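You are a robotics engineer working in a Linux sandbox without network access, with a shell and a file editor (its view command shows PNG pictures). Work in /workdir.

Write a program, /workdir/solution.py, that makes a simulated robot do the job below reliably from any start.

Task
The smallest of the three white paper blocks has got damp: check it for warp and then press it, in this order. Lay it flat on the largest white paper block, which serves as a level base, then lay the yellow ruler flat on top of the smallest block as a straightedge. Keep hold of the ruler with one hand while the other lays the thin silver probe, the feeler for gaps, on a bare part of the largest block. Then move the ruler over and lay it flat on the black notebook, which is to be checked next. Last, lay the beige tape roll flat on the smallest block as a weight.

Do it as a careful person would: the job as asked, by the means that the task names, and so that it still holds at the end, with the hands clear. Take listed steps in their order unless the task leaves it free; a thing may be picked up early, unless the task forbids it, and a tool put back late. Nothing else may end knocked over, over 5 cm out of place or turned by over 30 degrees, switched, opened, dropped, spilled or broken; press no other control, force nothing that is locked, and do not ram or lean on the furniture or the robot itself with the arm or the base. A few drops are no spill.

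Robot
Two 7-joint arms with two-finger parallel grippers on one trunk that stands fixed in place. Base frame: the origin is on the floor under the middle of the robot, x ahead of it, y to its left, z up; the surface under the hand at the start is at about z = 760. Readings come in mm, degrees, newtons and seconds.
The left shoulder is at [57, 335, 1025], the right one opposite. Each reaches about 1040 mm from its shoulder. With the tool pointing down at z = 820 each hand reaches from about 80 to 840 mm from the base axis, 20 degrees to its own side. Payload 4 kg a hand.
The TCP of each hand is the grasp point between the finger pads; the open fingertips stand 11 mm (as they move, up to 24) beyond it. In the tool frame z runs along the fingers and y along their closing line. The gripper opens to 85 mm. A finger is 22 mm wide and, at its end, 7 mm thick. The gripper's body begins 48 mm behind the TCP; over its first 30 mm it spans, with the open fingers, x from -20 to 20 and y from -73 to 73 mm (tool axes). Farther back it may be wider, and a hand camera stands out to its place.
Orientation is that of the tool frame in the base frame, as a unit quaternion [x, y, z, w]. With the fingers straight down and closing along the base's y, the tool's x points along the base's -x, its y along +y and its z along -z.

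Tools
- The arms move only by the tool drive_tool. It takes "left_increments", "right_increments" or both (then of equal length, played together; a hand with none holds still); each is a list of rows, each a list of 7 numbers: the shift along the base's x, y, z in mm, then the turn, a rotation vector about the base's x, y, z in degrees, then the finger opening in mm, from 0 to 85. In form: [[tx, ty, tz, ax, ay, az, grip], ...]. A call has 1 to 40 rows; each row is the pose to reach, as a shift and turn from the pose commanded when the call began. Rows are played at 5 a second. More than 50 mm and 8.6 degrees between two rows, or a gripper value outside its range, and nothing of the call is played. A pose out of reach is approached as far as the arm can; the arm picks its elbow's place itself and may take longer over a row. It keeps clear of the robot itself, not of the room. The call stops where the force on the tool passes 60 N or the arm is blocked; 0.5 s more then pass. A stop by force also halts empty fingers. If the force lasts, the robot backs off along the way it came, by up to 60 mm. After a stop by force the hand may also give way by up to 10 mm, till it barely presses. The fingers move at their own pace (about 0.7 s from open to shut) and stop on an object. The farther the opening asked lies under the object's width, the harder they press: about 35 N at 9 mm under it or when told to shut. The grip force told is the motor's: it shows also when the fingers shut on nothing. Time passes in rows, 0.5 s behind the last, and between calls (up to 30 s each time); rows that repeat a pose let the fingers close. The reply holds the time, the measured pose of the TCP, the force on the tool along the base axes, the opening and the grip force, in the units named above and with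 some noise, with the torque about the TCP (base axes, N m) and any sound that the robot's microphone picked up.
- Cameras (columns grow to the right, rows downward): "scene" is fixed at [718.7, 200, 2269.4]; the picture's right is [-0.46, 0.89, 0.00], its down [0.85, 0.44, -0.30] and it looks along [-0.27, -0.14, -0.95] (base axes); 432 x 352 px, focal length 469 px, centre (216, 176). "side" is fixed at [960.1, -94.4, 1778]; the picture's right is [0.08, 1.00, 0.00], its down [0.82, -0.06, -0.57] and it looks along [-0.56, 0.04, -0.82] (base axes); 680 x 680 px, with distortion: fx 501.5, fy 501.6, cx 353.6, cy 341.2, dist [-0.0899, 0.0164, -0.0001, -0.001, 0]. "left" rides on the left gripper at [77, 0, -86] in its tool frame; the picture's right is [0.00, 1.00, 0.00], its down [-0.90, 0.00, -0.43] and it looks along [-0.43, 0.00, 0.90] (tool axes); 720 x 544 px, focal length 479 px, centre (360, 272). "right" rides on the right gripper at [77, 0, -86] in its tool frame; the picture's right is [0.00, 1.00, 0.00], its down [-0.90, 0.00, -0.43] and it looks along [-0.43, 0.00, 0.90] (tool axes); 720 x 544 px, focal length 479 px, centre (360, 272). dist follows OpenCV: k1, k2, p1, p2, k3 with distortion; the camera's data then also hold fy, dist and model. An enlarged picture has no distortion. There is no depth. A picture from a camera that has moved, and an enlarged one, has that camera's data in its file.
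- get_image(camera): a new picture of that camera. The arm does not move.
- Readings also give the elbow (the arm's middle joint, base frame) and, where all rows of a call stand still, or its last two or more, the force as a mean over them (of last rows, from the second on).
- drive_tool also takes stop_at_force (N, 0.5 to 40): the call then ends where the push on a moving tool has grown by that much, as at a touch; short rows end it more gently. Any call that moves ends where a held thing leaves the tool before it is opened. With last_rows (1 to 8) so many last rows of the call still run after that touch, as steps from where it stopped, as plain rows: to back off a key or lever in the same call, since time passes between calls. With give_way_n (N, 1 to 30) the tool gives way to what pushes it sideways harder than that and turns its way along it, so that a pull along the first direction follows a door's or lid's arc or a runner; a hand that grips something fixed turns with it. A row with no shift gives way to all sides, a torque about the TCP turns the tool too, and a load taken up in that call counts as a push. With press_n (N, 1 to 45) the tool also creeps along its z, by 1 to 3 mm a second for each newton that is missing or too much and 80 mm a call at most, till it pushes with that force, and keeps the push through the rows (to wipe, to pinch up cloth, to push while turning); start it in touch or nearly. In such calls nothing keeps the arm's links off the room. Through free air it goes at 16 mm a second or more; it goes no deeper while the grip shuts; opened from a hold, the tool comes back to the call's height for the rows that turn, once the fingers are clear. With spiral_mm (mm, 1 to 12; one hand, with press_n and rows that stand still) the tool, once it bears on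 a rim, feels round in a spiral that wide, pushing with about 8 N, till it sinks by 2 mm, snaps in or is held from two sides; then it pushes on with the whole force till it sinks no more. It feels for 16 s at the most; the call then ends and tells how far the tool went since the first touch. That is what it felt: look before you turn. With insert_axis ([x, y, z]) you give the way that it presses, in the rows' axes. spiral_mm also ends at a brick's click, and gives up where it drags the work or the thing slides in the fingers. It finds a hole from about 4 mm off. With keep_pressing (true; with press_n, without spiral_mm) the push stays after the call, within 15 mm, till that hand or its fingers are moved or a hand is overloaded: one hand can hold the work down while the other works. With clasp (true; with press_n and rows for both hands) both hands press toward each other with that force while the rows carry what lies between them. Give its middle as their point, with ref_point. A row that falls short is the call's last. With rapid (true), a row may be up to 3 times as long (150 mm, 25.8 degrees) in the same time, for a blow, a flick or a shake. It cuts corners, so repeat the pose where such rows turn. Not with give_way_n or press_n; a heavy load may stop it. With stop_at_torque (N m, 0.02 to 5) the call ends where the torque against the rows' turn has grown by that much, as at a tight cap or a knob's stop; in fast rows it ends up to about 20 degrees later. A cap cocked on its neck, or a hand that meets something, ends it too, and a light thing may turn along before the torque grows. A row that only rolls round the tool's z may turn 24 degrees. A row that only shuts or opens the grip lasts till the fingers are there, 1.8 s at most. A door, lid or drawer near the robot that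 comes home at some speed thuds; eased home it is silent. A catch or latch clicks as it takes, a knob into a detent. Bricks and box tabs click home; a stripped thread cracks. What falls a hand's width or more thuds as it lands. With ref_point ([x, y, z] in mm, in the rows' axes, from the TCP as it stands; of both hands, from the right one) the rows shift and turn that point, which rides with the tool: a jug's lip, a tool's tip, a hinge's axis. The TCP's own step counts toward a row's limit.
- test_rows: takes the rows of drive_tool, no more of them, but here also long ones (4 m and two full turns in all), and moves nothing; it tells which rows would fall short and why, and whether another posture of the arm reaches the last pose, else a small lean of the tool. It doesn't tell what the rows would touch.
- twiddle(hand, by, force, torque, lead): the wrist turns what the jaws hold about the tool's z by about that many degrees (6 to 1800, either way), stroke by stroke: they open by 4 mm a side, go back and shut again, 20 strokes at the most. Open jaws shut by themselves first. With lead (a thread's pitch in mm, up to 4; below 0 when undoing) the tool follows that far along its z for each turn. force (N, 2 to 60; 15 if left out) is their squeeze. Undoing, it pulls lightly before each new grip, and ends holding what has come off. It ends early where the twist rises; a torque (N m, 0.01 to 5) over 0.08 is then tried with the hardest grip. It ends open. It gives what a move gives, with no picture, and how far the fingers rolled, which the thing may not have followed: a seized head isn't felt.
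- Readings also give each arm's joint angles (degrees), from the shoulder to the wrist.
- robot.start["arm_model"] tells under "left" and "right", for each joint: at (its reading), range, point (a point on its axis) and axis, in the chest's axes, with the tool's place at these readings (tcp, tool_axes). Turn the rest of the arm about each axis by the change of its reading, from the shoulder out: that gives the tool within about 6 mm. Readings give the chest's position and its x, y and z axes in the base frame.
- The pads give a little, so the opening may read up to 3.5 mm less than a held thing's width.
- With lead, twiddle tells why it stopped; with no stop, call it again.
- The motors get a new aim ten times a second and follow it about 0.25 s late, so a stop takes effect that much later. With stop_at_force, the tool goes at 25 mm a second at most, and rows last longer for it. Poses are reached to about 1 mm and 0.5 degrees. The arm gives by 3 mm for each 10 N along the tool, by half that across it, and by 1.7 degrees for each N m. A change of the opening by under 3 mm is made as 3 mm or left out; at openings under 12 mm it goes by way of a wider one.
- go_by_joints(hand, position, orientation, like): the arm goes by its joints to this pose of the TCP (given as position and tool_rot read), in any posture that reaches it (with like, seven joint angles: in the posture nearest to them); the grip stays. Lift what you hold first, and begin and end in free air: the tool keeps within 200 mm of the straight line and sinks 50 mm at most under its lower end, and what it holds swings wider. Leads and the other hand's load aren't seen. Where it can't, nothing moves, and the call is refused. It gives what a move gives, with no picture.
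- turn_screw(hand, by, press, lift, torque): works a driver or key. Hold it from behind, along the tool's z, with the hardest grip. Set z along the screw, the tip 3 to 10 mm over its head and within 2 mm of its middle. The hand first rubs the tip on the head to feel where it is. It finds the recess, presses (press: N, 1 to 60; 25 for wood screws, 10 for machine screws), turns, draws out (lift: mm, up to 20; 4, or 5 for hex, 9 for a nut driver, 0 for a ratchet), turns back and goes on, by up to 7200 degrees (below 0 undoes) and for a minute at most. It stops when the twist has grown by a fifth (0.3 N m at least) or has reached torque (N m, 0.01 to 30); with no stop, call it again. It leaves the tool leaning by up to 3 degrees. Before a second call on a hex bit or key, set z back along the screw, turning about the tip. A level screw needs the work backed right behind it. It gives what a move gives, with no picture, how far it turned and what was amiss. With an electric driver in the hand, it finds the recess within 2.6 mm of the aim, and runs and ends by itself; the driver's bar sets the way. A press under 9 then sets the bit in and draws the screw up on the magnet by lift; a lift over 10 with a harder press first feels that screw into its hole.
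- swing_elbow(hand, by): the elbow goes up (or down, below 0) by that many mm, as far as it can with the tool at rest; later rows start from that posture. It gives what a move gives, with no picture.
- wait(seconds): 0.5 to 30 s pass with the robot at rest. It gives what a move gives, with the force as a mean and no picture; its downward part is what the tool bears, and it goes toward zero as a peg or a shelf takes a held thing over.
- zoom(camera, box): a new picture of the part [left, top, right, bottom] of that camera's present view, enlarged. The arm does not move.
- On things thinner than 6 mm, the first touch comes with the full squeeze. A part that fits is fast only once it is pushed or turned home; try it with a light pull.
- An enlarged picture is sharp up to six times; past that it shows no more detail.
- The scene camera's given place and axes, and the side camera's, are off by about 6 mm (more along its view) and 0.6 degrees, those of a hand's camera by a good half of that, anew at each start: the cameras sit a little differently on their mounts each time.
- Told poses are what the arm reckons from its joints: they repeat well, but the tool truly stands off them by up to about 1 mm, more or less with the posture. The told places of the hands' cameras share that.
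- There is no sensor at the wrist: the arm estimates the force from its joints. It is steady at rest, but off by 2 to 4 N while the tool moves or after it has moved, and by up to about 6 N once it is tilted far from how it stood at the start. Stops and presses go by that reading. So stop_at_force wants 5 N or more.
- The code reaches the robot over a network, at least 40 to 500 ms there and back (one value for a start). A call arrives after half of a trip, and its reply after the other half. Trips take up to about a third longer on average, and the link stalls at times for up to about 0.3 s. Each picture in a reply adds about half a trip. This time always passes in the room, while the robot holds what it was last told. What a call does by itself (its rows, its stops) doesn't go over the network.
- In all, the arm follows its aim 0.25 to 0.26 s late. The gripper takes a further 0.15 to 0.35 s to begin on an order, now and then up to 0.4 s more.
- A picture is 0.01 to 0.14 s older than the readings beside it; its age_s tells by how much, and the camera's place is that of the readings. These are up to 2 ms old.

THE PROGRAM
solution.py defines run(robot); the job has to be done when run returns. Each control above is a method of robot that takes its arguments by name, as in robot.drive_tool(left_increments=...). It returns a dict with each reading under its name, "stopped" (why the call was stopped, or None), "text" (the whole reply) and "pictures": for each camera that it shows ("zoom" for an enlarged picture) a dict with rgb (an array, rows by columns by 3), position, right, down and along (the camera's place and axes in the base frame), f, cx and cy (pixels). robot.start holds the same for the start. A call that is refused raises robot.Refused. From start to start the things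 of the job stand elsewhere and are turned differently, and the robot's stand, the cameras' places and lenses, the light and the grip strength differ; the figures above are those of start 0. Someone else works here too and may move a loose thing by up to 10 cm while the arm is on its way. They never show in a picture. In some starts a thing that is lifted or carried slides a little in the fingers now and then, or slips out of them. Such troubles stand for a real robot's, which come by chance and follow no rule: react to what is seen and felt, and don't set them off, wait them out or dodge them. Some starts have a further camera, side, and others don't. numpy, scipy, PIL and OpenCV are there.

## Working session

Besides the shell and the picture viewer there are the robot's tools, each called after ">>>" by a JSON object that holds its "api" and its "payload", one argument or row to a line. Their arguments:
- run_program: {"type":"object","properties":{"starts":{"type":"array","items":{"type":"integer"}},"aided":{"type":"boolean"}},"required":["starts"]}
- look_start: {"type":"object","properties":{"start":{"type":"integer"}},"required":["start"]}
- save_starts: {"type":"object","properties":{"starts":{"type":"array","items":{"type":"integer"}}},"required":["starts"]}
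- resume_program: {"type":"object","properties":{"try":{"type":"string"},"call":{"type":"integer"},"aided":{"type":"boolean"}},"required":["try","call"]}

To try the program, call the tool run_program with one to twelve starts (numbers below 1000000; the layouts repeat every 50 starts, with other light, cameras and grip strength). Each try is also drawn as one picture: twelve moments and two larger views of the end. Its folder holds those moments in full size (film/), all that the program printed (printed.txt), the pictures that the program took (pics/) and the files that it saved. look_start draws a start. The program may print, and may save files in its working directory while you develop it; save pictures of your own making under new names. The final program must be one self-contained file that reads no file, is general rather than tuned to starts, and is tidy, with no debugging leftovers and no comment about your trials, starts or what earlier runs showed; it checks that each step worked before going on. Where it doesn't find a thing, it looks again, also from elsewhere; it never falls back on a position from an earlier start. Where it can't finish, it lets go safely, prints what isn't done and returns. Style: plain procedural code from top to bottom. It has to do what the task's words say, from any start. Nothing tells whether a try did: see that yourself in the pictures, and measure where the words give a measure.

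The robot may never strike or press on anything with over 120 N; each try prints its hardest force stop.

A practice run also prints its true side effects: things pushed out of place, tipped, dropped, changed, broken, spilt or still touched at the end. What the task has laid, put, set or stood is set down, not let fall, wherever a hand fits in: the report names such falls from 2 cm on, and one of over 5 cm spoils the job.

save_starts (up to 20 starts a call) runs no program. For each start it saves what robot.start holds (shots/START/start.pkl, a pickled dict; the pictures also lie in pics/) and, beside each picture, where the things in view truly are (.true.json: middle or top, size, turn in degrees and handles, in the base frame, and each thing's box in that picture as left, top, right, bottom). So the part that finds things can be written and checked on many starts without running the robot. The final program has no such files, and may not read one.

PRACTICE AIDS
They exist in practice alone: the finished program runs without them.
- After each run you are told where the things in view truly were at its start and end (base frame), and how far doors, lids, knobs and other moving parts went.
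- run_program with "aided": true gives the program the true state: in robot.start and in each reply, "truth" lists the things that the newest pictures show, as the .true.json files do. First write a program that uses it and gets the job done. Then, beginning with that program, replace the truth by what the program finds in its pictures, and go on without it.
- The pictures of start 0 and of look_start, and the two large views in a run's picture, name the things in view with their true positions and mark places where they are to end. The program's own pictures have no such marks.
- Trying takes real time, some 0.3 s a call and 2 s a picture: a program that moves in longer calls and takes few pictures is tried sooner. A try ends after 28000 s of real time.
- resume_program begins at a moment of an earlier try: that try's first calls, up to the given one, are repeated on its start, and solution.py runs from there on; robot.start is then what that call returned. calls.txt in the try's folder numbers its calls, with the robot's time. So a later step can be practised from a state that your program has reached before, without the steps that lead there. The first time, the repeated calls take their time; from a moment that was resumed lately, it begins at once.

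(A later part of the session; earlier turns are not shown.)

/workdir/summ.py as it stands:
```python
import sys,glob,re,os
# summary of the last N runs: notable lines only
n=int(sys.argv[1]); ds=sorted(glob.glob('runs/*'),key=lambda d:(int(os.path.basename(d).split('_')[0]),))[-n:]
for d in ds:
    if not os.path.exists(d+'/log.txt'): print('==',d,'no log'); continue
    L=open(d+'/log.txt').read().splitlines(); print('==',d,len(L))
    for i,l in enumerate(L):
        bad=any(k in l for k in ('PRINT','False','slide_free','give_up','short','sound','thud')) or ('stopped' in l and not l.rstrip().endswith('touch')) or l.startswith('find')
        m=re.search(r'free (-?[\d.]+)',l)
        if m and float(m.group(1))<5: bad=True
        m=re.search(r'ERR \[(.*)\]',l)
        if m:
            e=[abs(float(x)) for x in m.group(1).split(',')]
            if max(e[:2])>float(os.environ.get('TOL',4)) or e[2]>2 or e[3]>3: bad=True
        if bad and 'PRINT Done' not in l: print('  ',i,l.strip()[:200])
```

>>> {"api": "run_program", "payload": {
  "starts": [1,2,3,6,8,10,11,15,20,23],
  "aided": true
}}

```text
start 1: the program ran to its end; ended at 163 s after 90 calls; force stops 0; side effects: none; picture: runs/007_start1/film.png
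truly, at the start (base frame, mm): postcard block middle [525.0, -261.0, 765.0], turned -171.0 degrees; large paper block middle [434.0, 43.0, 765.0], turned -103.0 degrees; ruler middle [560.0, 350.0, 761.0], turned -90.0 degrees; stirring probe middle [573.0, -99.0, 764.0], turned 93.0 degrees; notebook middle [439.0, 411.0, 766.0], turned -171.0 degrees; masking tape middle [539.0, -467.0, 772.0], turned -114.0 degrees; burnt sienna tube middle [678.0, -238.0, 768.0], turned -94.0 degrees; cerulean blue tube middle [684.0, -275.0, 768.0], turned -87.0 degrees; quinacridone gold half pan middle [698.0, 210.0, 765.0], turned 12.0 degrees; palette tin middle [680.0, -120.0, 767.0], turned -90.0 degrees; naphthol red half pan middle [708.0, 180.0, 765.0], turned -92.0 degrees; burnt sienna tube cap middle [715.0, -240.0, 770.0], turned -94.0 degrees; alizarin crimson half pan middle [708.0, 159.0, 765.0], turned -91.0 degrees; fine marker middle [684.0, -347.0, 765.0], turned -96.0 degrees; ultramarine blue half pan middle [707.0, 132.0, 765.0], turned -84.0 degrees; quinacridone red half pan middle [717.0, 199.0, 765.0], turned -98.0 degrees
truly, at the end (base frame, mm): postcard block middle [443.0, 93.0, 775.0], turned 166.0 degrees; large paper block middle [434.0, 43.0, 765.0], turned -103.0 degrees; ruler middle [438.0, 410.0, 774.0], turned -82.0 degrees; stirring probe middle [411.0, -54.0, 773.0], turned 167.0 degrees; notebook middle [438.0, 411.0, 766.0], turned -172.0 degrees; masking tape middle [443.0, 92.0, 792.0], turned -114.0 degrees; watercolor block middle [695.0, 450.0, 765.0], turned -87.0 degrees; fine marker middle [684.0, -347.0, 765.0], turned -96.0 degrees; sponge middle [665.0, 605.0, 776.0]; pencil middle [710.0, -420.0, 764.0], turned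 6.0 degrees; cerulean blue tube middle [684.0, -275.0, 768.0], turned -87.0 degrees; marker cap middle [734.0, -352.0, 765.0], turned -96.0 degrees; burnt sienna tube middle [678.0, -238.0, 768.0], turned -94.0 degrees; cerulean blue tube cap middle [721.0, -273.0, 770.0], turned -87.0 degrees; arylide yellow deep half pan middle [717.0, 266.0, 765.0], turned 4.0 degrees; burnt sienna tube cap middle [715.0, -240.0, 770.0], turned -94.0 degrees
truly, parts that move: palette tin lid turns from 0 (shut) to 182 (open) degrees: 182 at the start, 182 to 182 on the way, 182 at the end; scale tare button slides from 0 (shut) to 2 (open) mm: -0 at the start, -0 to -0 on the way, -0 at the end
The ruler is not in the left hand.
Done.

start 2: the program ran to its end; ended at 130 s after 80 calls; force stops 0; side effects: none; picture: runs/007_start2/film.png
truly, at the start (base frame, mm): postcard block middle [467.0, -146.0, 765.0], turned 111.0 degrees; large paper block middle [416.0, 145.0, 765.0], turned 174.0 degrees; ruler middle [537.0, 421.0, 761.0], turned -89.0 degrees; stirring probe middle [566.0, -196.0, 764.0], turned 90.0 degrees; notebook middle [399.0, 452.0, 766.0], turned -5.0 degrees; masking tape middle [385.0, -353.0, 772.0], turned 76.0 degrees; quinacridone gold half pan middle [648.0, 260.0, 765.0], turned 12.0 degrees; naphthol red half pan middle [658.0, 230.0, 765.0], turned -92.0 degrees; alizarin crimson half pan middle [658.0, 209.0, 765.0], turned -91.0 degrees; ultramarine blue half pan middle [657.0, 182.0, 765.0], turned -84.0 degrees; quinacridone red half pan middle [667.0, 249.0, 765.0], turned -98.0 degrees; quinacridone burnt orange half pan middle [664.0, 275.0, 765.0], turned -56.0 degrees; french ultramarine half pan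 middle [653.0, 158.0, 765.0], turned -84.0 degrees; quinacridone gold tube middle [634.0, 106.0, 766.0], turned 3.0 degrees; sap green half pan middle [655.0, 138.0, 765.0], turned -92.0 degrees; arylide yellow deep half pan middle [667.0, 316.0, 765.0], turned 4.0 degrees
truly, at the end (base frame, mm): postcard block middle [464.0, 140.0, 775.0], turned 83.0 degrees; large paper block middle [416.0, 145.0, 765.0], turned 174.0 degrees; ruler middle [537.0, 421.0, 761.0], turned -89.0 degrees; stirring probe middle [561.0, -118.0, 763.0], turned 89.0 degrees; notebook middle [399.0, 452.0, 766.0], turned -5.0 degrees; masking tape middle [385.0, -353.0, 772.0], turned 76.0 degrees; watercolor block middle [645.0, 500.0, 765.0], turned -87.0 degrees; pencil middle [660.0, -370.0, 764.0], turned 6.0 degrees; fine marker middle [634.0, -297.0, 765.0], turned -96.0 degrees; sponge middle [615.0, 655.0, 776.0]; arylide yellow deep half pan middle [667.0, 316.0, 765.0], turned 4.0 degrees; quinacridone gold half pan middle [648.0, 260.0, 765.0], turned 12.0 degrees; quinacridone burnt orange half pan middle [664.0, 275.0, 765.0], turned -56.0 degrees; marker cap middle [684.0, -302.0, 765.0], turned -96.0 degrees; cerulean blue tube middle [634.0, -225.0, 768.0], turned -87.0 degrees; quinacridone red half pan middle [667.0, 249.0, 765.0], turned -98.0 degrees
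truly, parts that move: palette tin lid turns from 0 (shut) to 182 (open) degrees: 182 at the start, 182 to 182 on the way, 182 at the end
The probe is not in the right hand.
The probe is not in the right hand.
The probe is not in the right hand.
The probe is not in the right hand.
The probe is not in the right hand.
Stopped: the probe could not be picked up. Not done: hold the ruler on it and lay the probe; lay the ruler on the notebook; lay the tape on the small block.

start 3: the program ran to its end; ended at 230 s after 144 calls; force stops 0; side effects: none; picture: runs/007_start3/film.png
truly, at the start (base frame, mm): postcard block middle [575.0, -175.0, 765.0], turned -170.0 degrees; large paper block middle [523.0, 128.0, 765.0], turned 155.0 degrees; ruler middle [527.0, 438.0, 761.0], turned -142.0 degrees; stirring probe middle [643.0, -356.0, 764.0], turned 89.0 degrees; notebook middle [481.0, 647.0, 766.0], turned -87.0 degrees; masking tape middle [496.0, -342.0, 772.0], turned -32.0 degrees; quinacridone gold half pan middle [748.0, 260.0, 765.0], turned 12.0 degrees; quinacridone burnt orange half pan middle [764.0, 275.0, 765.0], turned -56.0 degrees; arylide yellow deep half pan middle [767.0, 316.0, 765.0], turned 4.0 degrees; naphthol red half pan middle [758.0, 230.0, 765.0], turned -92.0 degrees; quinacridone red half pan middle [767.0, 249.0, 765.0], turned -98.0 degrees; alizarin crimson half pan middle [758.0, 209.0, 765.0], turned -91.0 degrees; ultramarine blue half pan middle [757.0, 182.0, 765.0], turned -84.0 degrees; french ultramarine half pan middle [753.0, 158.0, 765.0], turned -84.0 degrees; quinacridone gold tube middle [734.0, 106.0, 766.0], turned 3.0 degrees; sap green half pan middle [755.0, 138.0, 765.0], turned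 -92.0 degrees
truly, at the end (base frame, mm): postcard block middle [556.0, 111.0, 775.0], turned 154.0 degrees; large paper block middle [523.0, 128.0, 765.0], turned 155.0 degrees; ruler middle [482.0, 647.0, 774.0], turned 3.0 degrees; stirring probe middle [433.0, 171.0, 773.0], turned -115.0 degrees; notebook middle [481.0, 647.0, 766.0], turned -87.0 degrees; masking tape middle [556.0, 110.0, 792.0], turned -33.0 degrees; watercolor block middle [745.0, 500.0, 765.0], turned -87.0 degrees; fine marker middle [734.0, -297.0, 765.0], turned -96.0 degrees; pencil middle [760.0, -370.0, 764.0], turned 6.0 degrees; sponge middle [715.0, 655.0, 776.0]; arylide yellow deep half pan middle [767.0, 316.0, 765.0], turned 4.0 degrees; quinacridone gold half pan middle [748.0, 260.0, 765.0], turned 12.0 degrees; cerulean blue tube middle [734.0, -225.0, 768.0], turned -87.0 degrees; quinacridone burnt orange half pan middle [764.0, 275.0, 765.0], turned -56.0 degrees; marker cap middle [784.0, -302.0, 765.0], turned -96.0 degrees; quinacridone red half pan middle [767.0, 249.0, 765.0], turned -98.0 degrees
truly, parts that move: palette tin lid turns from 0 (shut) to 182 (open) degrees: 182 at the start, 182 to 182 on the way, 182 at the end; scale tare button slides from 0 (shut) to 2 (open) mm: -0 at the start, -0 to -0 on the way, -0 at the end
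A hand met something beside the small block.
The ruler is not in the left hand.
The ruler is not in the left hand.
The ruler is not in the left hand.
The ruler is not in the left hand.
Done.

start 6: the program ran to its end; ended at 166 s after 90 calls; force stops 0; side effects: none; picture: runs/007_start6/film.png
truly, at the start (base frame, mm): postcard block middle [432.0, -255.0, 765.0], turned 60.0 degrees; large paper block middle [440.0, -5.0, 765.0], turned 88.0 degrees; ruler middle [560.0, 300.0, 761.0], turned -90.0 degrees; stirring probe middle [609.0, -277.0, 764.0], turned -79.0 degrees; notebook middle [457.0, 409.0, 766.0], turned 3.0 degrees; masking tape middle [435.0, -476.0, 772.0], turned -89.0 degrees; burnt sienna tube middle [678.0, -288.0, 768.0], turned -94.0 degrees; cerulean blue tube middle [684.0, -325.0, 768.0], turned -87.0 degrees; fine marker middle [684.0, -397.0, 765.0], turned -96.0 degrees; burnt sienna tube cap middle [715.0, -290.0, 770.0], turned -94.0 degrees; cerulean blue tube cap middle [721.0, -323.0, 770.0], turned -87.0 degrees; palette tin middle [680.0, -170.0, 767.0], turned -90.0 degrees; marker cap middle [734.0, -402.0, 765.0], turned -96.0 degrees; pencil middle [710.0, -470.0, 764.0], turned 6.0 degrees; palette tin lid middle [753.0, -170.0, 766.0], turned to 182.0 degrees (shut 0.0, open 182.0); blank half pan middle [820.0, -298.0, 766.0], turned -60.0 degrees
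truly, at the end (base frame, mm): postcard block middle [441.0, 35.0, 775.0], turned 88.0 degrees; large paper block middle [440.0, -5.0, 765.0], turned 88.0 degrees; ruler middle [458.0, 409.0, 774.0], turned -87.0 degrees; stirring probe middle [437.0, -105.0, 773.0], turned -2.0 degrees; notebook middle [457.0, 409.0, 766.0], turned 3.0 degrees; masking tape middle [440.0, 34.0, 792.0], turned -89.0 degrees; sponge middle [665.0, 555.0, 776.0]; fine marker middle [684.0, -397.0, 765.0], turned -96.0 degrees; watercolor block middle [695.0, 400.0, 765.0], turned -87.0 degrees; pencil middle [710.0, -470.0, 764.0], turned 6.0 degrees; cerulean blue tube middle [684.0, -325.0, 768.0], turned -87.0 degrees; burnt sienna tube middle [678.0, -288.0, 768.0], turned -94.0 degrees; marker cap middle [734.0, -402.0, 765.0], turned -96.0 degrees; cerulean blue tube cap middle [721.0, -323.0, 770.0], turned -87.0 degrees; burnt sienna tube cap middle [715.0, -290.0, 770.0], turned -94.0 degrees; round brush middle [793.0, 401.0, 764.0], turned 91.0 degrees
truly, parts that move: palette tin lid turns from 0 (shut) to 182 (open) degrees: 182 at the start, 182 to 182 on the way, 182 at the end
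The ruler is not in the left hand.
Done.

start 8: the program ran to its end; ended at 17 s after 15 calls; force stops 0; side effects: none; picture: runs/007_start8/film.png
truly, at the start (base frame, mm): postcard block middle [542.0, -320.0, 765.0], turned -81.0 degrees; large paper block middle [500.0, -77.0, 765.0], turned 80.0 degrees; ruler middle [610.0, 300.0, 761.0], turned -90.0 degrees; stirring probe middle [581.0, -427.0, 764.0], turned -180.0 degrees; notebook middle [482.0, 294.0, 766.0], turned -176.0 degrees; masking tape middle [509.0, -547.0, 772.0], turned 176.0 degrees; cerulean blue tube middle [734.0, -325.0, 768.0], turned -87.0 degrees; burnt sienna tube middle [728.0, -288.0, 768.0], turned -94.0 degrees; fine marker middle [734.0, -397.0, 765.0], turned -96.0 degrees; burnt sienna tube cap middle [765.0, -290.0, 770.0], turned -94.0 degrees; cerulean blue tube cap middle [771.0, -323.0, 770.0], turned -87.0 degrees; pencil middle [760.0, -470.0, 764.0], turned 6.0 degrees; marker cap middle [784.0, -402.0, 765.0], turned -96.0 degrees; palette tin middle [730.0, -170.0, 767.0], turned -90.0 degrees; palette tin lid middle [803.0, -170.0, 766.0], turned to 182.0 degrees (shut 0.0, open 182.0); blank half pan middle [870.0, -298.0, 766.0], turned -60.0 degrees
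truly, at the end (base frame, mm): postcard block middle [542.0, -320.0, 765.0], turned -81.0 degrees; large paper block middle [500.0, -77.0, 765.0], turned 80.0 degrees; ruler middle [610.0, 300.0, 761.0], turned -90.0 degrees; stirring probe middle [581.0, -427.0, 764.0], turned -180.0 degrees; notebook middle [482.0, 294.0, 766.0], turned -176.0 degrees; masking tape middle [509.0, -547.0, 772.0], turned 176.0 degrees; sponge middle [715.0, 555.0, 776.0]; fine marker middle [734.0, -397.0, 765.0], turned -96.0 degrees; watercolor block middle [745.0, 400.0, 765.0], turned -87.0 degrees; pencil middle [760.0, -470.0, 764.0], turned 6.0 degrees; cerulean blue tube middle [734.0, -325.0, 768.0], turned -87.0 degrees; burnt sienna tube middle [728.0, -288.0, 768.0], turned -94.0 degrees; cerulean blue tube cap middle [771.0, -323.0, 770.0], turned -87.0 degrees; marker cap middle [784.0, -402.0, 765.0], turned -96.0 degrees; burnt sienna tube cap middle [765.0, -290.0, 770.0], turned -94.0 degrees
truly, parts that move: palette tin lid turns from 0 (shut) to 182 (open) degrees: 182 at the start, 182 to 182 on the way, 182 at the end
Stopped: row 1 steps farther than a row can; nothing moved. Not done: lay the small block on the large one; hold the ruler on it and lay the probe; lay the ruler on the notebook; lay the tape on the small block.

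start 10: the program ran to its end; ended at 201 s after 107 calls; force stops 0; side effects: none; picture: runs/007_start10/film.png
truly, at the start (base frame, mm): postcard block middle [425.0, -283.0, 765.0], turned 64.0 degrees; large paper block middle [480.0, 100.0, 765.0], turned -90.0 degrees; ruler middle [560.0, 400.0, 761.0], turned -90.0 degrees; stirring probe middle [604.0, 31.0, 764.0], turned -105.0 degrees; notebook middle [435.0, 436.0, 766.0], turned -2.0 degrees; masking tape middle [411.0, -469.0, 772.0], turned 18.0 degrees; quinacridone gold half pan middle [698.0, 260.0, 765.0], turned 12.0 degrees; naphthol red half pan middle [708.0, 230.0, 765.0], turned -92.0 degrees; alizarin crimson half pan middle [708.0, 209.0, 765.0], turned -91.0 degrees; burnt sienna tube middle [678.0, -188.0, 768.0], turned -94.0 degrees; quinacridone burnt orange half pan middle [714.0, 275.0, 765.0], turned -56.0 degrees; quinacridone red half pan middle [717.0, 249.0, 765.0], turned -98.0 degrees; ultramarine blue half pan middle [707.0, 182.0, 765.0], turned -84.0 degrees; french ultramarine half pan middle [703.0, 158.0, 765.0], turned -84.0 degrees; quinacridone gold tube middle [684.0, 106.0, 766.0], turned 3.0 degrees; cerulean blue tube middle [684.0, -225.0, 768.0], turned -87.0 degrees
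truly, at the end (base frame, mm): postcard block middle [447.0, 68.0, 775.0], turned 89.0 degrees; large paper block middle [448.0, 29.0, 765.0], turned -90.0 degrees; ruler middle [437.0, 436.0, 774.0], turned -83.0 degrees; stirring probe middle [447.0, -72.0, 773.0], turned 0.0 degrees; notebook middle [435.0, 436.0, 766.0], turned -2.0 degrees; masking tape middle [446.0, 66.0, 792.0], turned 18.0 degrees; watercolor block middle [695.0, 500.0, 765.0], turned -87.0 degrees; pencil middle [710.0, -370.0, 764.0], turned 6.0 degrees; fine marker middle [684.0, -297.0, 765.0], turned -96.0 degrees; sponge middle [665.0, 655.0, 776.0]; arylide yellow deep half pan middle [717.0, 316.0, 765.0], turned 4.0 degrees; quinacridone gold half pan middle [698.0, 260.0, 765.0], turned 12.0 degrees; quinacridone burnt orange half pan middle [714.0, 275.0, 765.0], turned -56.0 degrees; cerulean blue tube middle [684.0, -225.0, 768.0], turned -87.0 degrees; marker cap middle [734.0, -302.0, 765.0], turned -96.0 degrees; quinacridone red half pan middle [717.0, 249.0, 765.0], turned -98.0 degrees
truly, parts that move: palette tin lid turns from 0 (shut) to 182 (open) degrees: 182 at the start, 182 to 182 on the way, 182 at the end
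The ruler is not in the left hand.
Done.

start 11: the program ran to its end; ended at 210 s after 106 calls; force stops 0; side effects: none; picture: runs/007_start11/film.png
truly, at the start (base frame, mm): postcard block middle [440.0, -208.0, 765.0], turned 175.0 degrees; large paper block middle [474.0, 88.0, 765.0], turned -4.0 degrees; ruler middle [560.0, 350.0, 761.0], turned -90.0 degrees; stirring probe middle [584.0, -160.0, 764.0], turned -57.0 degrees; notebook middle [458.0, 360.0, 766.0], turned -2.0 degrees; masking tape middle [527.0, -448.0, 772.0], turned 30.0 degrees; quinacridone gold half pan middle [698.0, 210.0, 765.0], turned 12.0 degrees; arylide yellow deep half pan middle [717.0, 267.0, 765.0], turned 4.0 degrees; quinacridone burnt orange half pan middle [714.0, 225.0, 765.0], turned -55.0 degrees; quinacridone red half pan middle [716.0, 200.0, 765.0], turned -98.0 degrees; naphthol red half pan middle [708.0, 180.0, 765.0], turned -92.0 degrees; alizarin crimson half pan middle [708.0, 159.0, 765.0], turned -91.0 degrees; ultramarine blue half pan middle [707.0, 132.0, 765.0], turned -84.0 degrees; quinacridone burnt orange tube middle [767.0, 222.0, 768.0], turned -97.0 degrees; arylide yellow deep tube middle [774.0, 264.0, 768.0], turned -105.0 degrees; quinacridone red tube middle [764.0, 200.0, 768.0], turned -97.0 degrees
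truly, at the end (base frame, mm): postcard block middle [544.0, 31.0, 775.0], turned 179.0 degrees; large paper block middle [506.0, 31.0, 765.0], turned 0.0 degrees; ruler middle [458.0, 360.0, 774.0], turned -92.0 degrees; stirring probe middle [407.0, 31.0, 773.0], turned -90.0 degrees; notebook middle [458.0, 360.0, 766.0], turned -2.0 degrees; masking tape middle [544.0, 30.0, 792.0], turned 30.0 degrees; watercolor block middle [695.0, 450.0, 765.0], turned -87.0 degrees; fine marker middle [684.0, -347.0, 765.0], turned -96.0 degrees; sponge middle [665.0, 605.0, 776.0]; pencil middle [710.0, -420.0, 764.0], turned 6.0 degrees; cerulean blue tube middle [684.0, -275.0, 768.0], turned -87.0 degrees; marker cap middle [734.0, -351.0, 765.0], turned -96.0 degrees; burnt sienna tube middle [678.0, -238.0, 768.0], turned -94.0 degrees; cerulean blue tube cap middle [721.0, -273.0, 770.0], turned -87.0 degrees; arylide yellow deep half pan middle [717.0, 267.0, 765.0], turned 4.0 degrees; burnt sienna tube cap middle [715.0, -240.0, 770.0], turned -94.0 degrees
truly, parts that move: palette tin lid turns from 0 (shut) to 182 (open) degrees: 182 at the start, 182 to 182 on the way, 182 at the end; scale tare button slides from 0 (shut) to 2 (open) mm: -0 at the start, -0 to -0 on the way, -0 at the end
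Done.

start 15: the program ran to its end; ended at 196 s after 118 calls; force stops 0; side effects: none; picture: runs/007_start15/film.png
truly, at the start (base frame, mm): postcard block middle [402.0, -142.0, 765.0], turned -25.0 degrees; large paper block middle [463.0, 102.0, 765.0], turned 84.0 degrees; ruler middle [510.0, 400.0, 761.0], turned -90.0 degrees; stirring probe middle [510.0, -150.0, 764.0], turned -90.0 degrees; notebook middle [369.0, 395.0, 766.0], turned 173.0 degrees; masking tape middle [497.0, -462.0, 772.0], turned 32.0 degrees; quinacridone gold half pan middle [648.0, 260.0, 765.0], turned 12.0 degrees; quinacridone burnt orange half pan middle [664.0, 275.0, 765.0], turned -55.0 degrees; arylide yellow deep half pan middle [667.0, 317.0, 765.0], turned 4.0 degrees; quinacridone red half pan middle [666.0, 250.0, 765.0], turned -98.0 degrees; naphthol red half pan middle [658.0, 230.0, 765.0], turned -92.0 degrees; burnt sienna tube middle [628.0, -188.0, 768.0], turned -94.0 degrees; cerulean blue tube middle [634.0, -225.0, 768.0], turned -87.0 degrees; alizarin crimson half pan middle [658.0, 209.0, 765.0], turned -91.0 degrees; fine marker middle [634.0, -297.0, 765.0], turned -96.0 degrees; ultramarine blue half pan middle [657.0, 182.0, 765.0], turned -84.0 degrees
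truly, at the end (base frame, mm): postcard block middle [466.0, 153.0, 775.0], turned -7.0 degrees; large paper block middle [463.0, 102.0, 765.0], turned 84.0 degrees; ruler middle [371.0, 395.0, 774.0], turned -97.0 degrees; stirring probe middle [453.0, 3.0, 773.0], turned -6.0 degrees; notebook middle [369.0, 395.0, 766.0], turned 173.0 degrees; masking tape middle [466.0, 153.0, 792.0], turned 31.0 degrees; watercolor block middle [645.0, 500.0, 765.0], turned -87.0 degrees; pencil middle [660.0, -370.0, 764.0], turned 6.0 degrees; fine marker middle [634.0, -297.0, 765.0], turned -96.0 degrees; sponge middle [615.0, 655.0, 776.0]; arylide yellow deep half pan middle [667.0, 317.0, 765.0], turned 4.0 degrees; quinacridone gold half pan middle [648.0, 260.0, 765.0], turned 12.0 degrees; quinacridone burnt orange half pan middle [664.0, 275.0, 765.0], turned -55.0 degrees; marker cap middle [684.0, -301.0, 765.0], turned -96.0 degrees; cerulean blue tube middle [634.0, -225.0, 768.0], turned -87.0 degrees; quinacridone red half pan middle [666.0, 250.0, 765.0], turned -98.0 degrees
truly, parts that move: palette tin lid turns from 0 (shut) to 182 (open) degrees: 182 at the start, 182 to 182 on the way, 182 at the end; scale tare button slides from 0 (shut) to 2 (open) mm: -0 at the start, -0 to -0 on the way, -0 at the end
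The ruler is not in the left hand.
The ruler is not in the left hand.
The ruler is not in the left hand.
The ruler is not in the left hand.
Done.

start 20: the program ran to its end; ended at 50 s after 32 calls; force stops 0; side effects: none; picture: runs/007_start20/film.png
truly, at the start (base frame, mm): postcard block middle [364.0, -185.0, 765.0], turned -73.0 degrees; large paper block middle [430.0, 50.0, 765.0], turned -90.0 degrees; ruler middle [510.0, 350.0, 761.0], turned -90.0 degrees; stirring probe middle [344.0, -384.0, 764.0], turned 92.0 degrees; notebook middle [384.0, 281.0, 766.0], turned -87.0 degrees; masking tape middle [456.0, -439.0, 772.0], turned -128.0 degrees; fine marker middle [634.0, -347.0, 765.0], turned -96.0 degrees; quinacridone gold tube middle [634.0, 56.0, 766.0], turned 3.0 degrees; pencil middle [660.0, -420.0, 764.0], turned 6.0 degrees; cerulean blue tube middle [634.0, -275.0, 768.0], turned -87.0 degrees; french ultramarine half pan middle [653.0, 108.0, 765.0], turned -84.0 degrees; sap green half pan middle [655.0, 88.0, 765.0], turned -92.0 degrees; leaf green half pan middle [655.0, 65.0, 765.0], turned -88.0 degrees; marker cap middle [684.0, -352.0, 765.0], turned -96.0 degrees; ultramarine blue half pan middle [657.0, 132.0, 765.0], turned -84.0 degrees; cerulean blue tube cap middle [671.0, -273.0, 770.0], turned -87.0 degrees
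truly, at the end (base frame, mm): postcard block middle [425.0, 88.0, 775.0], turned -89.0 degrees; large paper block middle [486.0, 51.0, 765.0], turned -90.0 degrees; ruler middle [510.0, 350.0, 761.0], turned -90.0 degrees; stirring probe middle [344.0, -384.0, 764.0], turned 92.0 degrees; notebook middle [384.0, 281.0, 766.0], turned -87.0 degrees; masking tape middle [456.0, -439.0, 772.0], turned -128.0 degrees; watercolor block middle [645.0, 450.0, 765.0], turned -87.0 degrees; fine marker middle [634.0, -347.0, 765.0], turned -96.0 degrees; pencil middle [660.0, -420.0, 764.0], turned 6.0 degrees; sponge middle [615.0, 605.0, 776.0]; cerulean blue tube middle [634.0, -275.0, 768.0], turned -87.0 degrees; marker cap middle [684.0, -352.0, 765.0], turned -96.0 degrees; burnt sienna tube middle [628.0, -238.0, 768.0], turned -94.0 degrees; arylide yellow deep half pan middle [667.0, 266.0, 765.0], turned 4.0 degrees; round brush middle [743.0, 451.0, 764.0], turned 91.0 degrees; quinacridone gold half pan middle [648.0, 210.0, 765.0], turned 12.0 degrees
truly, parts that move: palette tin lid turns from 0 (shut) to 182 (open) degrees: 182 at the start, 182 to 182 on the way, 182 at the end
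Stopped: row 1 steps farther than a row can; nothing moved. Not done: lay the small block on the large one; hold the ruler on it and lay the probe; lay the ruler on the notebook; lay the tape on the small block.

start 23: the program ran to its end; ended at 204 s after 103 calls; force stops 0; side effects: none; picture: runs/007_start23/film.png
truly, at the start (base frame, mm): postcard block middle [504.0, -194.0, 765.0], turned 66.0 degrees; large paper block middle [530.0, 50.0, 765.0], turned -90.0 degrees; ruler middle [610.0, 350.0, 761.0], turned -90.0 degrees; stirring probe middle [626.0, -178.0, 764.0], turned -67.0 degrees; notebook middle [483.0, 327.0, 766.0], turned 2.0 degrees; masking tape middle [495.0, -415.0, 772.0], turned -68.0 degrees; burnt sienna tube middle [728.0, -238.0, 768.0], turned -94.0 degrees; palette tin middle [730.0, -120.0, 767.0], turned -90.0 degrees; cerulean blue tube middle [734.0, -275.0, 768.0], turned -87.0 degrees; quinacridone gold half pan middle [748.0, 210.0, 765.0], turned 12.0 degrees; burnt sienna tube cap middle [765.0, -240.0, 770.0], turned -94.0 degrees; naphthol red half pan middle [758.0, 180.0, 765.0], turned -92.0 degrees; alizarin crimson half pan middle [758.0, 159.0, 765.0], turned -91.0 degrees; ultramarine blue half pan middle [757.0, 132.0, 765.0], turned -84.0 degrees; fine marker middle [734.0, -347.0, 765.0], turned -96.0 degrees; quinacridone gold tube middle [734.0, 56.0, 766.0], turned 3.0 degrees
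truly, at the end (base frame, mm): postcard block middle [527.0, 90.0, 775.0], turned 90.0 degrees; large paper block middle [530.0, 50.0, 765.0], turned -90.0 degrees; ruler middle [483.0, 339.0, 774.0], turned -68.0 degrees; stirring probe middle [531.0, -49.0, 773.0], turned 0.0 degrees; notebook middle [483.0, 327.0, 766.0], turned 2.0 degrees; masking tape middle [526.0, 90.0, 792.0], turned -68.0 degrees; fine marker middle [734.0, -347.0, 765.0], turned -96.0 degrees; watercolor block middle [745.0, 450.0, 765.0], turned -87.0 degrees; sponge middle [715.0, 605.0, 776.0]; pencil middle [760.0, -420.0, 764.0], turned 6.0 degrees; cerulean blue tube middle [734.0, -275.0, 768.0], turned -87.0 degrees; burnt sienna tube middle [728.0, -238.0, 768.0], turned -94.0 degrees; marker cap middle [784.0, -351.0, 765.0], turned -96.0 degrees; cerulean blue tube cap middle [771.0, -273.0, 770.0], turned -87.0 degrees; arylide yellow deep half pan middle [767.0, 267.0, 765.0], turned 4.0 degrees; burnt sienna tube cap middle [765.0, -240.0, 770.0], turned -94.0 degrees
truly, parts that move: palette tin lid turns from 0 (shut) to 182 (open) degrees: 182 at the start, 182 to 182 on the way, 182 at the end
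The ruler is not in the left hand.
The ruler is not in the left hand.
Done.
```

```bash
cd /workdir; python3 summ.py 10
```

```text
== runs/007_start1 176
   70 grip ruler mid [-12.    1.5] turn 0.0 open 42.0 free 2.8
   80 PRINT The ruler is not in the left hand.
   81 -> try_pinch False
   82 find left ruler
   87 grip ruler mid [-24.    1.5] turn 0.0 open 42.0 free 1.0
== runs/007_start23 205
   83 PRINT The ruler is not in the left hand.
   84 -> try_pinch False
   85 find left ruler
   129 65 t132.5 lay_on |l [482.6, 350.8, 819.6] y92 F[0.0, -1.8, -0.7] g22.0 stopped in row 14 (left hand): the held thing left the tool
   131 PRINT The ruler is not in the left hand.
   132 -> lay_on False
   136 confirm ruler False [482.5, 350.7, -88.1, 771.0] ERR [-9.5, 0.7, -0.1, -1.6] cpu 0.0
   137 find left ruler
   142 slide_free left ruler
   143 -> slide_free False
   144 grip ruler mid [0. 0.] turn 0.0 open 42.0 free -13.0
== runs/007_start10 216
   50 confirm large block False [480.0, 100.0, -90.0, 760.0] ERR [32.0, 71.0, 0.0, 0.0] cpu 0.0
   51 find right large block
   59 slide_free right small block
   60 -> slide_free False
   61 grip small block mid [0. 0.] turn 0.0 open None free -18.0
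   146 74 t141.1 lay_on |l [435.2, 436.9, 819.9] y68 F[1.5, -1.5, -2.6] g22.4 stopped in row 15 (left hand): the held thing left the tool
   148 PRINT The ruler is not in the left hand.
   149 -> lay_on False
   155 slide_free left ruler
   156 -> slide_free False
   157 grip ruler mid [0. 0.] turn 0.0 open 42.0 free -12.8
== runs/007_start8 32
   4 4 t4.2 survey |l [420.1, 166.2, 1130.6] y30 F[-0.1, -2.5, -0.6] g85.3 |r [416.5, -164.8, 1128.8] y-26 F[-0.1, 0.1, -0.6] g85.3  right hand out of reach, approached as far as the arm can: row 6 (row 6:
   23 slide_free right small block
   24 10 t12.3 slide_free |r [504.6, -364.9, 911.8] y-66 F[-0.2, -0.5, 0.4] g0.0  right hand out of reach, approached as far as the arm can: row 8 (row 8: joint 6, 7 at its end (1 is at the shoulder); short
   27 12 t13.6 touch_down |r [504.8, -365.3, 907.1] y-66 F[-0.4, -1.2, 0.1] g0.0  right hand out of reach, approached as far as the arm can: row 3 (row 3: joint 6, 7 at its end (1 is at the shoulder); short
   28 13 t14.4 touch_down |r [503.7, -364.6, 903.9] y-66 F[-1.7, -1.0, 1.9] g0.0  right hand out of reach, approached as far as the arm can: row 1 (row 1: joint 6, 7 at its end (1 is at the shoulder); short
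   29 PRINT Stopped: row 1 steps farther than a row can; nothing moved. Not done: lay the small block on the large one; hold the ruler on it and lay the probe; lay the ruler on the notebook; lay the tape on
   30 give_up
== runs/007_start2 155
   68 PRINT The probe is not in the right hand.
   69 -> try_pinch False
   70 find right probe
   87 PRINT The probe is not in the right hand.
   88 -> try_pinch False
   89 find right probe
   106 PRINT The probe is not in the right hand.
   107 -> try_pinch False
   108 find right probe
   126 PRINT The probe is not in the right hand.
   127 -> try_pinch False
   128 find right probe
   144 PRINT The probe is not in the right hand.
   145 -> try_pinch False
   146 find right probe
   152 PRINT Stopped: the probe could not be picked up. Not done: hold the ruler on it and lay the probe; lay the ruler on the notebook; lay the tape on the small block.
   153 give_up
== runs/007_start3 281
   35 PRINT A hand met something beside the small block.
   36 -> try_clasp False
   47 confirm small block False [575.0, -175.0, -170.0, 760.0] ERR [24.0, -51.0, 3.0, 0.0] cpu 0.0
   48 find right small block
   113 PRINT The ruler is not in the left hand.
   114 -> try_pinch False
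   115 find left ruler
   133 71 t114.3 lay_on |l [530.4, 393.7, 819.9] y42 F[1.3, 0.5, 0.2] g22.3 stopped in row 3 (left hand): the held thing left the tool
   135 PRINT The ruler is not in the left hand.
   136 -> lay_on False
   138 slide_free left ruler
   139 72 t115.7 slide_free |l [530.2, 393.3, 848.9] y42 F[2.1, -0.2, 0.1] g0.0
   141 confirm ruler False [530.0, 393.4, -138.2, 760.0] ERR [11.0, -42.6, 0.8, 0.4] cpu 0.0
   142 -> slide_free True
   143 find left ruler
   157 PRINT The ruler is not in the left hand.
   158 -> try_pinch False
   159 find left ruler
   174 PRINT The ruler is not in the left hand.
   175 -> try_pinch False
   176 find left ruler
   213 109 t170.4 let_go |r [450.1, 213.1, 845.3] y65 F[-1.6, 0.0, 0.8] g17.9  right hand out of reach, approached as far as the arm can: row 4 (row 4: the arm would meet the other arm; short by 8.0 mm and 0
   216 111 t171.4 park |r [450.4, 212.9, 845.4] y65 F[-1.5, -0.1, 0.9] g17.9  right hand out of reach, approached as far as the arm can: row 1 (row 1: the arm would meet the other arm; short by 42.0 mm and 7
   221 113 t174.8 lay_on |l [554.4, 158.4, 819.0] y76 F[1.5, -1.7, 0.0] g34.0  left hand out of reach, approached as far as the arm can: row 3 (row 3: the arm would meet the other arm; short by 25.0 mm and 5
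   223 find left notebook
   224 114 t175.6 find |l [551.6, 171.2, 827.5] y75 F[3.2, -1.4, -2.7] g34.0  left hand out of reach, approached as far as the arm can: row 1 (row 1: the arm would meet the other arm; short by 8.0 mm and 0.0
   228 116 t176.6 lay_on |l [551.6, 171.3, 827.2] y75 F[3.5, -1.4, -2.8] g34.0  left hand out of reach, approached as far as the arm can: row 1 (row 1: the arm would meet the other arm; short by 24.0 mm and 
   229 find left notebook
   230 117 t178.2 find |l [523.8, 267.5, 890.7] y68 F[1.8, 0.7, -0.6] g34.0  left hand out of reach, approached as far as the arm can: row 5 (row 5: the arm would meet the other arm; short by 6.0 mm and 0.0 
== runs/007_start15 226
   82 PRINT The ruler is not in the left hand.
   83 -> try_pinch False
   84 find left ruler
   99 PRINT The ruler is not in the left hand.
   100 -> try_pinch False
   101 find left ruler
   116 PRINT The ruler is not in the left hand.
   117 -> try_pinch False
   118 find left ruler
   133 PRINT The ruler is not in the left hand.
   134 -> try_pinch False
   135 find left ruler
== runs/007_start6 177
   106 54 t101.8 park |r [423.5, -306.7, 933.2] y-27 F[-0.2, 0.2, -0.1] g17.9 stopped in row 6 (left hand): the held thing left the tool
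   109 PRINT The ruler is not in the left hand.
   111 slide_free left ruler
   112 -> slide_free False
   113 grip ruler mid [0. 0.] turn 0.0 open 42.0 free -13.0
== runs/007_start20 63
   4 4 t4.2 survey |l [420.7, 165.8, 1129.6] y30 F[-0.8, 0.0, 0.2] g85.1 |r [415.6, -164.3, 1128.8] y-25 F[1.8, -0.2, 2.9] g85.1  right hand out of reach, approached as far as the arm can: row 6 (row 6: jo
   46 confirm large block False [430.0, 50.0, -90.0, 760.0] ERR [-56.0, -1.0, 0.0, 0.0] cpu 0.0
   47 find right large block
   55 slide_free right small block
   56 28 t45.9 slide_free |r [403.4, 69.2, 966.9] y4 F[1.0, 0.0, 2.9] g0.0  right hand out of reach, approached as far as the arm can: row 6 (row 6: joint 6, 7 at its end (1 is at the shoulder); short by 6.
   59 30 t47.0 touch_down |r [403.9, 67.4, 965.2] y3 F[0.6, 0.3, 2.2] g0.0  right hand out of reach, approached as far as the arm can: row 2 (row 2: joint 6, 7 at its end (1 is at the shoulder); short by 4.
   60 PRINT Stopped: row 1 steps farther than a row can; nothing moved. Not done: lay the small block on the large one; hold the ruler on it and lay the probe; lay the ruler on the notebook; lay the tape on
   61 give_up
== runs/007_start11 208
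   48 confirm large block False [474.0, 88.0, -4.0, 760.0] ERR [-32.0, 57.0, -4.0, 0.0] cpu 0.0
   49 find right large block
   57 slide_free right small block
   58 -> slide_free False
   59 grip small block mid [-0.  0.] turn 90.0 open None free -18.0
   108 slide_free left ruler
   109 55 t106.9 slide_free |l [559.8, 351.2, 848.5] y90 F[0.1, 0.0, -0.5] g0.0
   114 59 t116.7 slide_free |l [584.7, 350.2, 787.0] y90 F[-1.1, 1.6, 10.3] g0.0
   116 60 t118.5 slide_free |l [584.0, 350.2, 844.8] y90 F[1.3, 0.2, -2.2] g0.0
   117 -> slide_free True
   118 find left ruler
```

```bash
cd /workdir; f(){ sed -n "$2" runs/007_start$1/log.txt | grep -v "view\|confirm\|recognise" | cut -c1-${3:-150}; echo; }; f 15 '70,84p;91,100p;140,156p'; f 2 '56,69p'; f 6 '78,108p'; f 8 '2,9p' 330; grep -n "'\?tilt" runs/007_start23/log.txt | grep ruler | head -20
```

```text
    37 t63.8 park |r [430.1, -449.6, 819.7] y-90 F[1.4, -0.6, -0.4] g6.4 
        >> stirring probe [430.0, -471.0, 798.0] -90.0 tilt 0
pick_up left ruler
   grip ruler mid [0. 0.] turn 0.0 open 46.0 free 25.6
    38 t66.0 pick_up |l [510.0, 399.7, 846.2] y90 F[-0.4, 0.5, 0.6] g46.1 
try_pinch left ruler
    40 t67.5 try_pinch |l [509.5, 400.0, 802.0] y90 F[-0.8, -0.5, -0.7] g46.1 
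    41 t69.9 touch_down |l [510.0, 399.6, 781.8] y90 F[0.1, 1.4, 1.5] g46.1 stopped in row 9 (left hand): touch
    42 t70.7 try_pinch |l [510.4, 400.5, 783.9] y90 F[0.6, 0.9, 0.2] g46.1 
    43 t72.8 set_grip |l [510.6, 399.9, 786.7] y90 F[0.0, -1.1, 5.5] g22.3 
        >> ruler [520.0, 400.0, 761.0] -90.0 tilt 0
PRINT The ruler is not in the left hand.
  -> try_pinch False
    47 t81.2 pick_up |l [520.4, 400.6, 845.9] y90 F[1.3, 0.7, -0.8] g46.1 
try_pinch left ruler
    49 t82.6 try_pinch |l [519.5, 401.2, 802.2] y90 F[-0.1, 0.6, 0.2] g46.1 
    50 t85.0 touch_down |l [520.0, 400.4, 781.6] y90 F[0.7, 1.0, 1.6] g46.1 stopped in row 9 (left hand): touch
    51 t86.6 try_pinch |l [519.6, 399.4, 782.9] y90 F[-0.1, 1.2, -0.7] g46.1 
    52 t87.3 try_pinch |l [519.4, 399.5, 784.0] y90 F[-0.1, 0.9, -1.1] g46.1 
    53 t89.4 set_grip |l [520.9, 399.2, 786.8] y90 F[0.2, 0.5, 5.2] g21.5 
PRINT The ruler is not in the left hand.
   grip ruler mid [0. 0.] turn 0.0 open 46.0 free 23.6
    75 t123.9 pick_up |l [526.1, 399.3, 845.3] y90 F[0.2, 0.6, 1.1] g46.4 
try_pinch left ruler
    77 t125.2 try_pinch |l [525.7, 401.3, 801.7] y90 F[-0.1, 1.1, 0.4] g46.1 
    78 t127.8 touch_down |l [526.0, 399.5, 781.6] y90 F[1.6, 0.9, 0.8] g46.4 stopped in row 9 (left hand): touch
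    79 t128.5 try_pinch |l [525.9, 399.8, 783.7] y90 F[1.2, 1.4, -0.6] g46.4 
    80 t129.9 set_grip |l [525.9, 399.9, 783.9] y90 F[1.3, 1.1, -0.5] g33.9 
    81 t131.4 try_pinch |l [525.9, 399.3, 820.1] y90 F[1.7, 0.7, -1.2] g33.9 
        >> ruler [526.0, 400.0, 798.0] -90.0 tilt 0
  -> try_pinch True
lay_on left small block
    82 t134.8 lay_on |l [466.9, 159.5, 818.7] y-6 F[0.4, 0.2, -0.8] g33.9 
        >> ruler [467.0, 159.0, 797.0] 174.0 tilt 1

   grip probe mid [-12.   0.] turn 0.0 open 18.5 free 9.8
    28 t49.4 pick_up |r [566.5, -230.2, 848.9] y-90 F[0.3, 0.4, 0.1] g18.5 
try_pinch right probe
    30 t50.8 try_pinch |r [565.5, -229.2, 808.6] y-90 F[-1.3, -1.3, 0.5] g18.5 
        >> stirring probe [556.0, -127.0, 763.0] 89.0 tilt 30
    31 t53.6 touch_down |r [566.1, -230.0, 784.2] y-90 F[-1.1, -1.2, 2.0] g18.5 stopped in row 11 (right hand): touch
        >> stirring probe [555.0, -118.0, 763.0] 89.0 tilt 30
    32 t54.3 try_pinch |r [566.2, -230.0, 784.2] y-90 F[-0.8, -1.3, 1.5] g18.5 
    33 t55.1 try_pinch |r [566.1, -229.9, 785.4] y-90 F[-0.5, -0.1, 1.3] g18.5 
    34 t55.9 try_pinch |r [566.1, -229.9, 785.3] y-90 F[-0.7, -0.1, 1.0] g18.5 
    35 t57.2 set_grip |r [566.1, -229.9, 785.3] y-90 F[-0.8, 0.0, 1.1] g0.0 
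PRINT The probe is not in the right hand.

try_pinch left ruler
    40 t74.4 try_pinch |l [559.7, 288.1, 801.9] y90 F[0.7, 0.3, -1.7] g46.4 
    41 t77.0 touch_down |l [559.8, 287.5, 781.6] y90 F[-1.2, -1.1, 0.2] g46.7 stopped in row 9 (left hand): touch
    42 t78.0 try_pinch |l [560.1, 287.8, 783.8] y90 F[0.2, -0.8, -1.2] g46.4 
    43 t79.7 set_grip |l [560.1, 287.8, 783.7] y90 F[0.2, -1.0, -1.1] g33.9 
    44 t81.5 try_pinch |l [560.1, 288.3, 819.4] y90 F[0.1, -2.1, 0.4] g33.9 
        >> ruler [560.0, 300.0, 797.0] -90.0 tilt 1
  -> try_pinch True
lay_on left small block
    45 t85.2 lay_on |l [428.9, 40.7, 818.7] y-2 F[-0.2, -0.1, -0.4] g33.9 
        >> ruler [441.0, 40.0, 796.0] 178.0 tilt 1
    47 t88.0 touch_down |l [428.7, 41.2, 804.0] y-2 F[-1.6, 1.1, 0.7] g33.9 stopped in row 7 (left hand): touch
        >> ruler [441.0, 41.0, 782.0] 178.0 tilt 0
  -> lay_on True
lay_on right large block
    48 t91.7 lay_on |r [414.5, -105.6, 820.6] y-2 F[-0.5, -3.2, 0.4] g6.1 
        >> stirring probe [436.0, -103.0, 800.0] -2.0 tilt 10
    50 t95.3 touch_down |r [415.2, -107.1, 795.0] y-2 F[-0.3, -0.7, 3.5] g6.1 stopped in row 11 (right hand): touch
        >> stirring probe [437.0, -104.0, 774.0] -2.0 tilt 10
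  -> lay_on True
    51 t97.2 set_grip |r [415.0, -106.9, 795.7] y-2 F[-0.1, 0.3, 3.2] g17.9 
        >> stirring probe [437.0, -105.0, 773.0] -2.0 tilt 30
    52 t98.9 let_go |r [414.7, -107.4, 869.1] y-2 F[0.2, -0.5, -0.1] g17.9 
    54 t101.8 park |r [423.5, -306.7, 933.2] y-27 F[-0.2, 0.2, -0.1] g17.9 stopped in row 6 (left hand): the held thing left the tool
        >> ruler [442.0, 33.0, 781.0] 177.0 tilt 0

    1 t2.2 survey |l [379.9, 150.3, 1130.1] y-10 F[2.1, -2.4, -0.5] g85.3 |r [379.5, -149.9, 1130.2] y10 F[0.4, -1.5, 1.4] g85.3 
    4 t4.2 survey |l [420.1, 166.2, 1130.6] y30 F[-0.1, -2.5, -0.6] g85.3 |r [416.5, -164.8, 1128.8] y-26 F[-0.1, 0.1, -0.6] g85.3  right hand out of reach, approached as far as the arm can: row 6 (row 6: joint 6, 7 at its end (1 is at the shoulder); short by 5.0 mm and 4.0 degrees)
    7 t9.0 survey |l [379.7, 519.1, 1129.8] y15 F[2.9, -0.3, 0.1] g85.3 |r [378.9, -520.7, 1129.9] y-15 F[-0.5, -1.3, 0.5] g85.3 

83:        >> ruler [607.0, 350.0, 761.0] -90.0 tilt 0
100:        >> ruler [608.0, 350.0, 762.0] -90.0 tilt 0
102:        >> ruler [608.0, 351.0, 798.0] -90.0 tilt 0
106:        >> ruler [527.0, 96.0, 796.0] 180.0 tilt 1
110:        >> ruler [527.0, 95.0, 782.0] 180.0 tilt 1
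129:        >> ruler [527.0, 95.0, 796.0] 180.0 tilt 0
131:        >> ruler [492.0, 350.0, 774.0] -88.0 tilt 0
157:        >> ruler [492.0, 350.0, 798.0] -88.0 tilt 0
161:        >> ruler [482.0, 339.0, 796.0] -68.0 tilt 0
165:        >> ruler [483.0, 339.0, 775.0] -68.0 tilt 0
```

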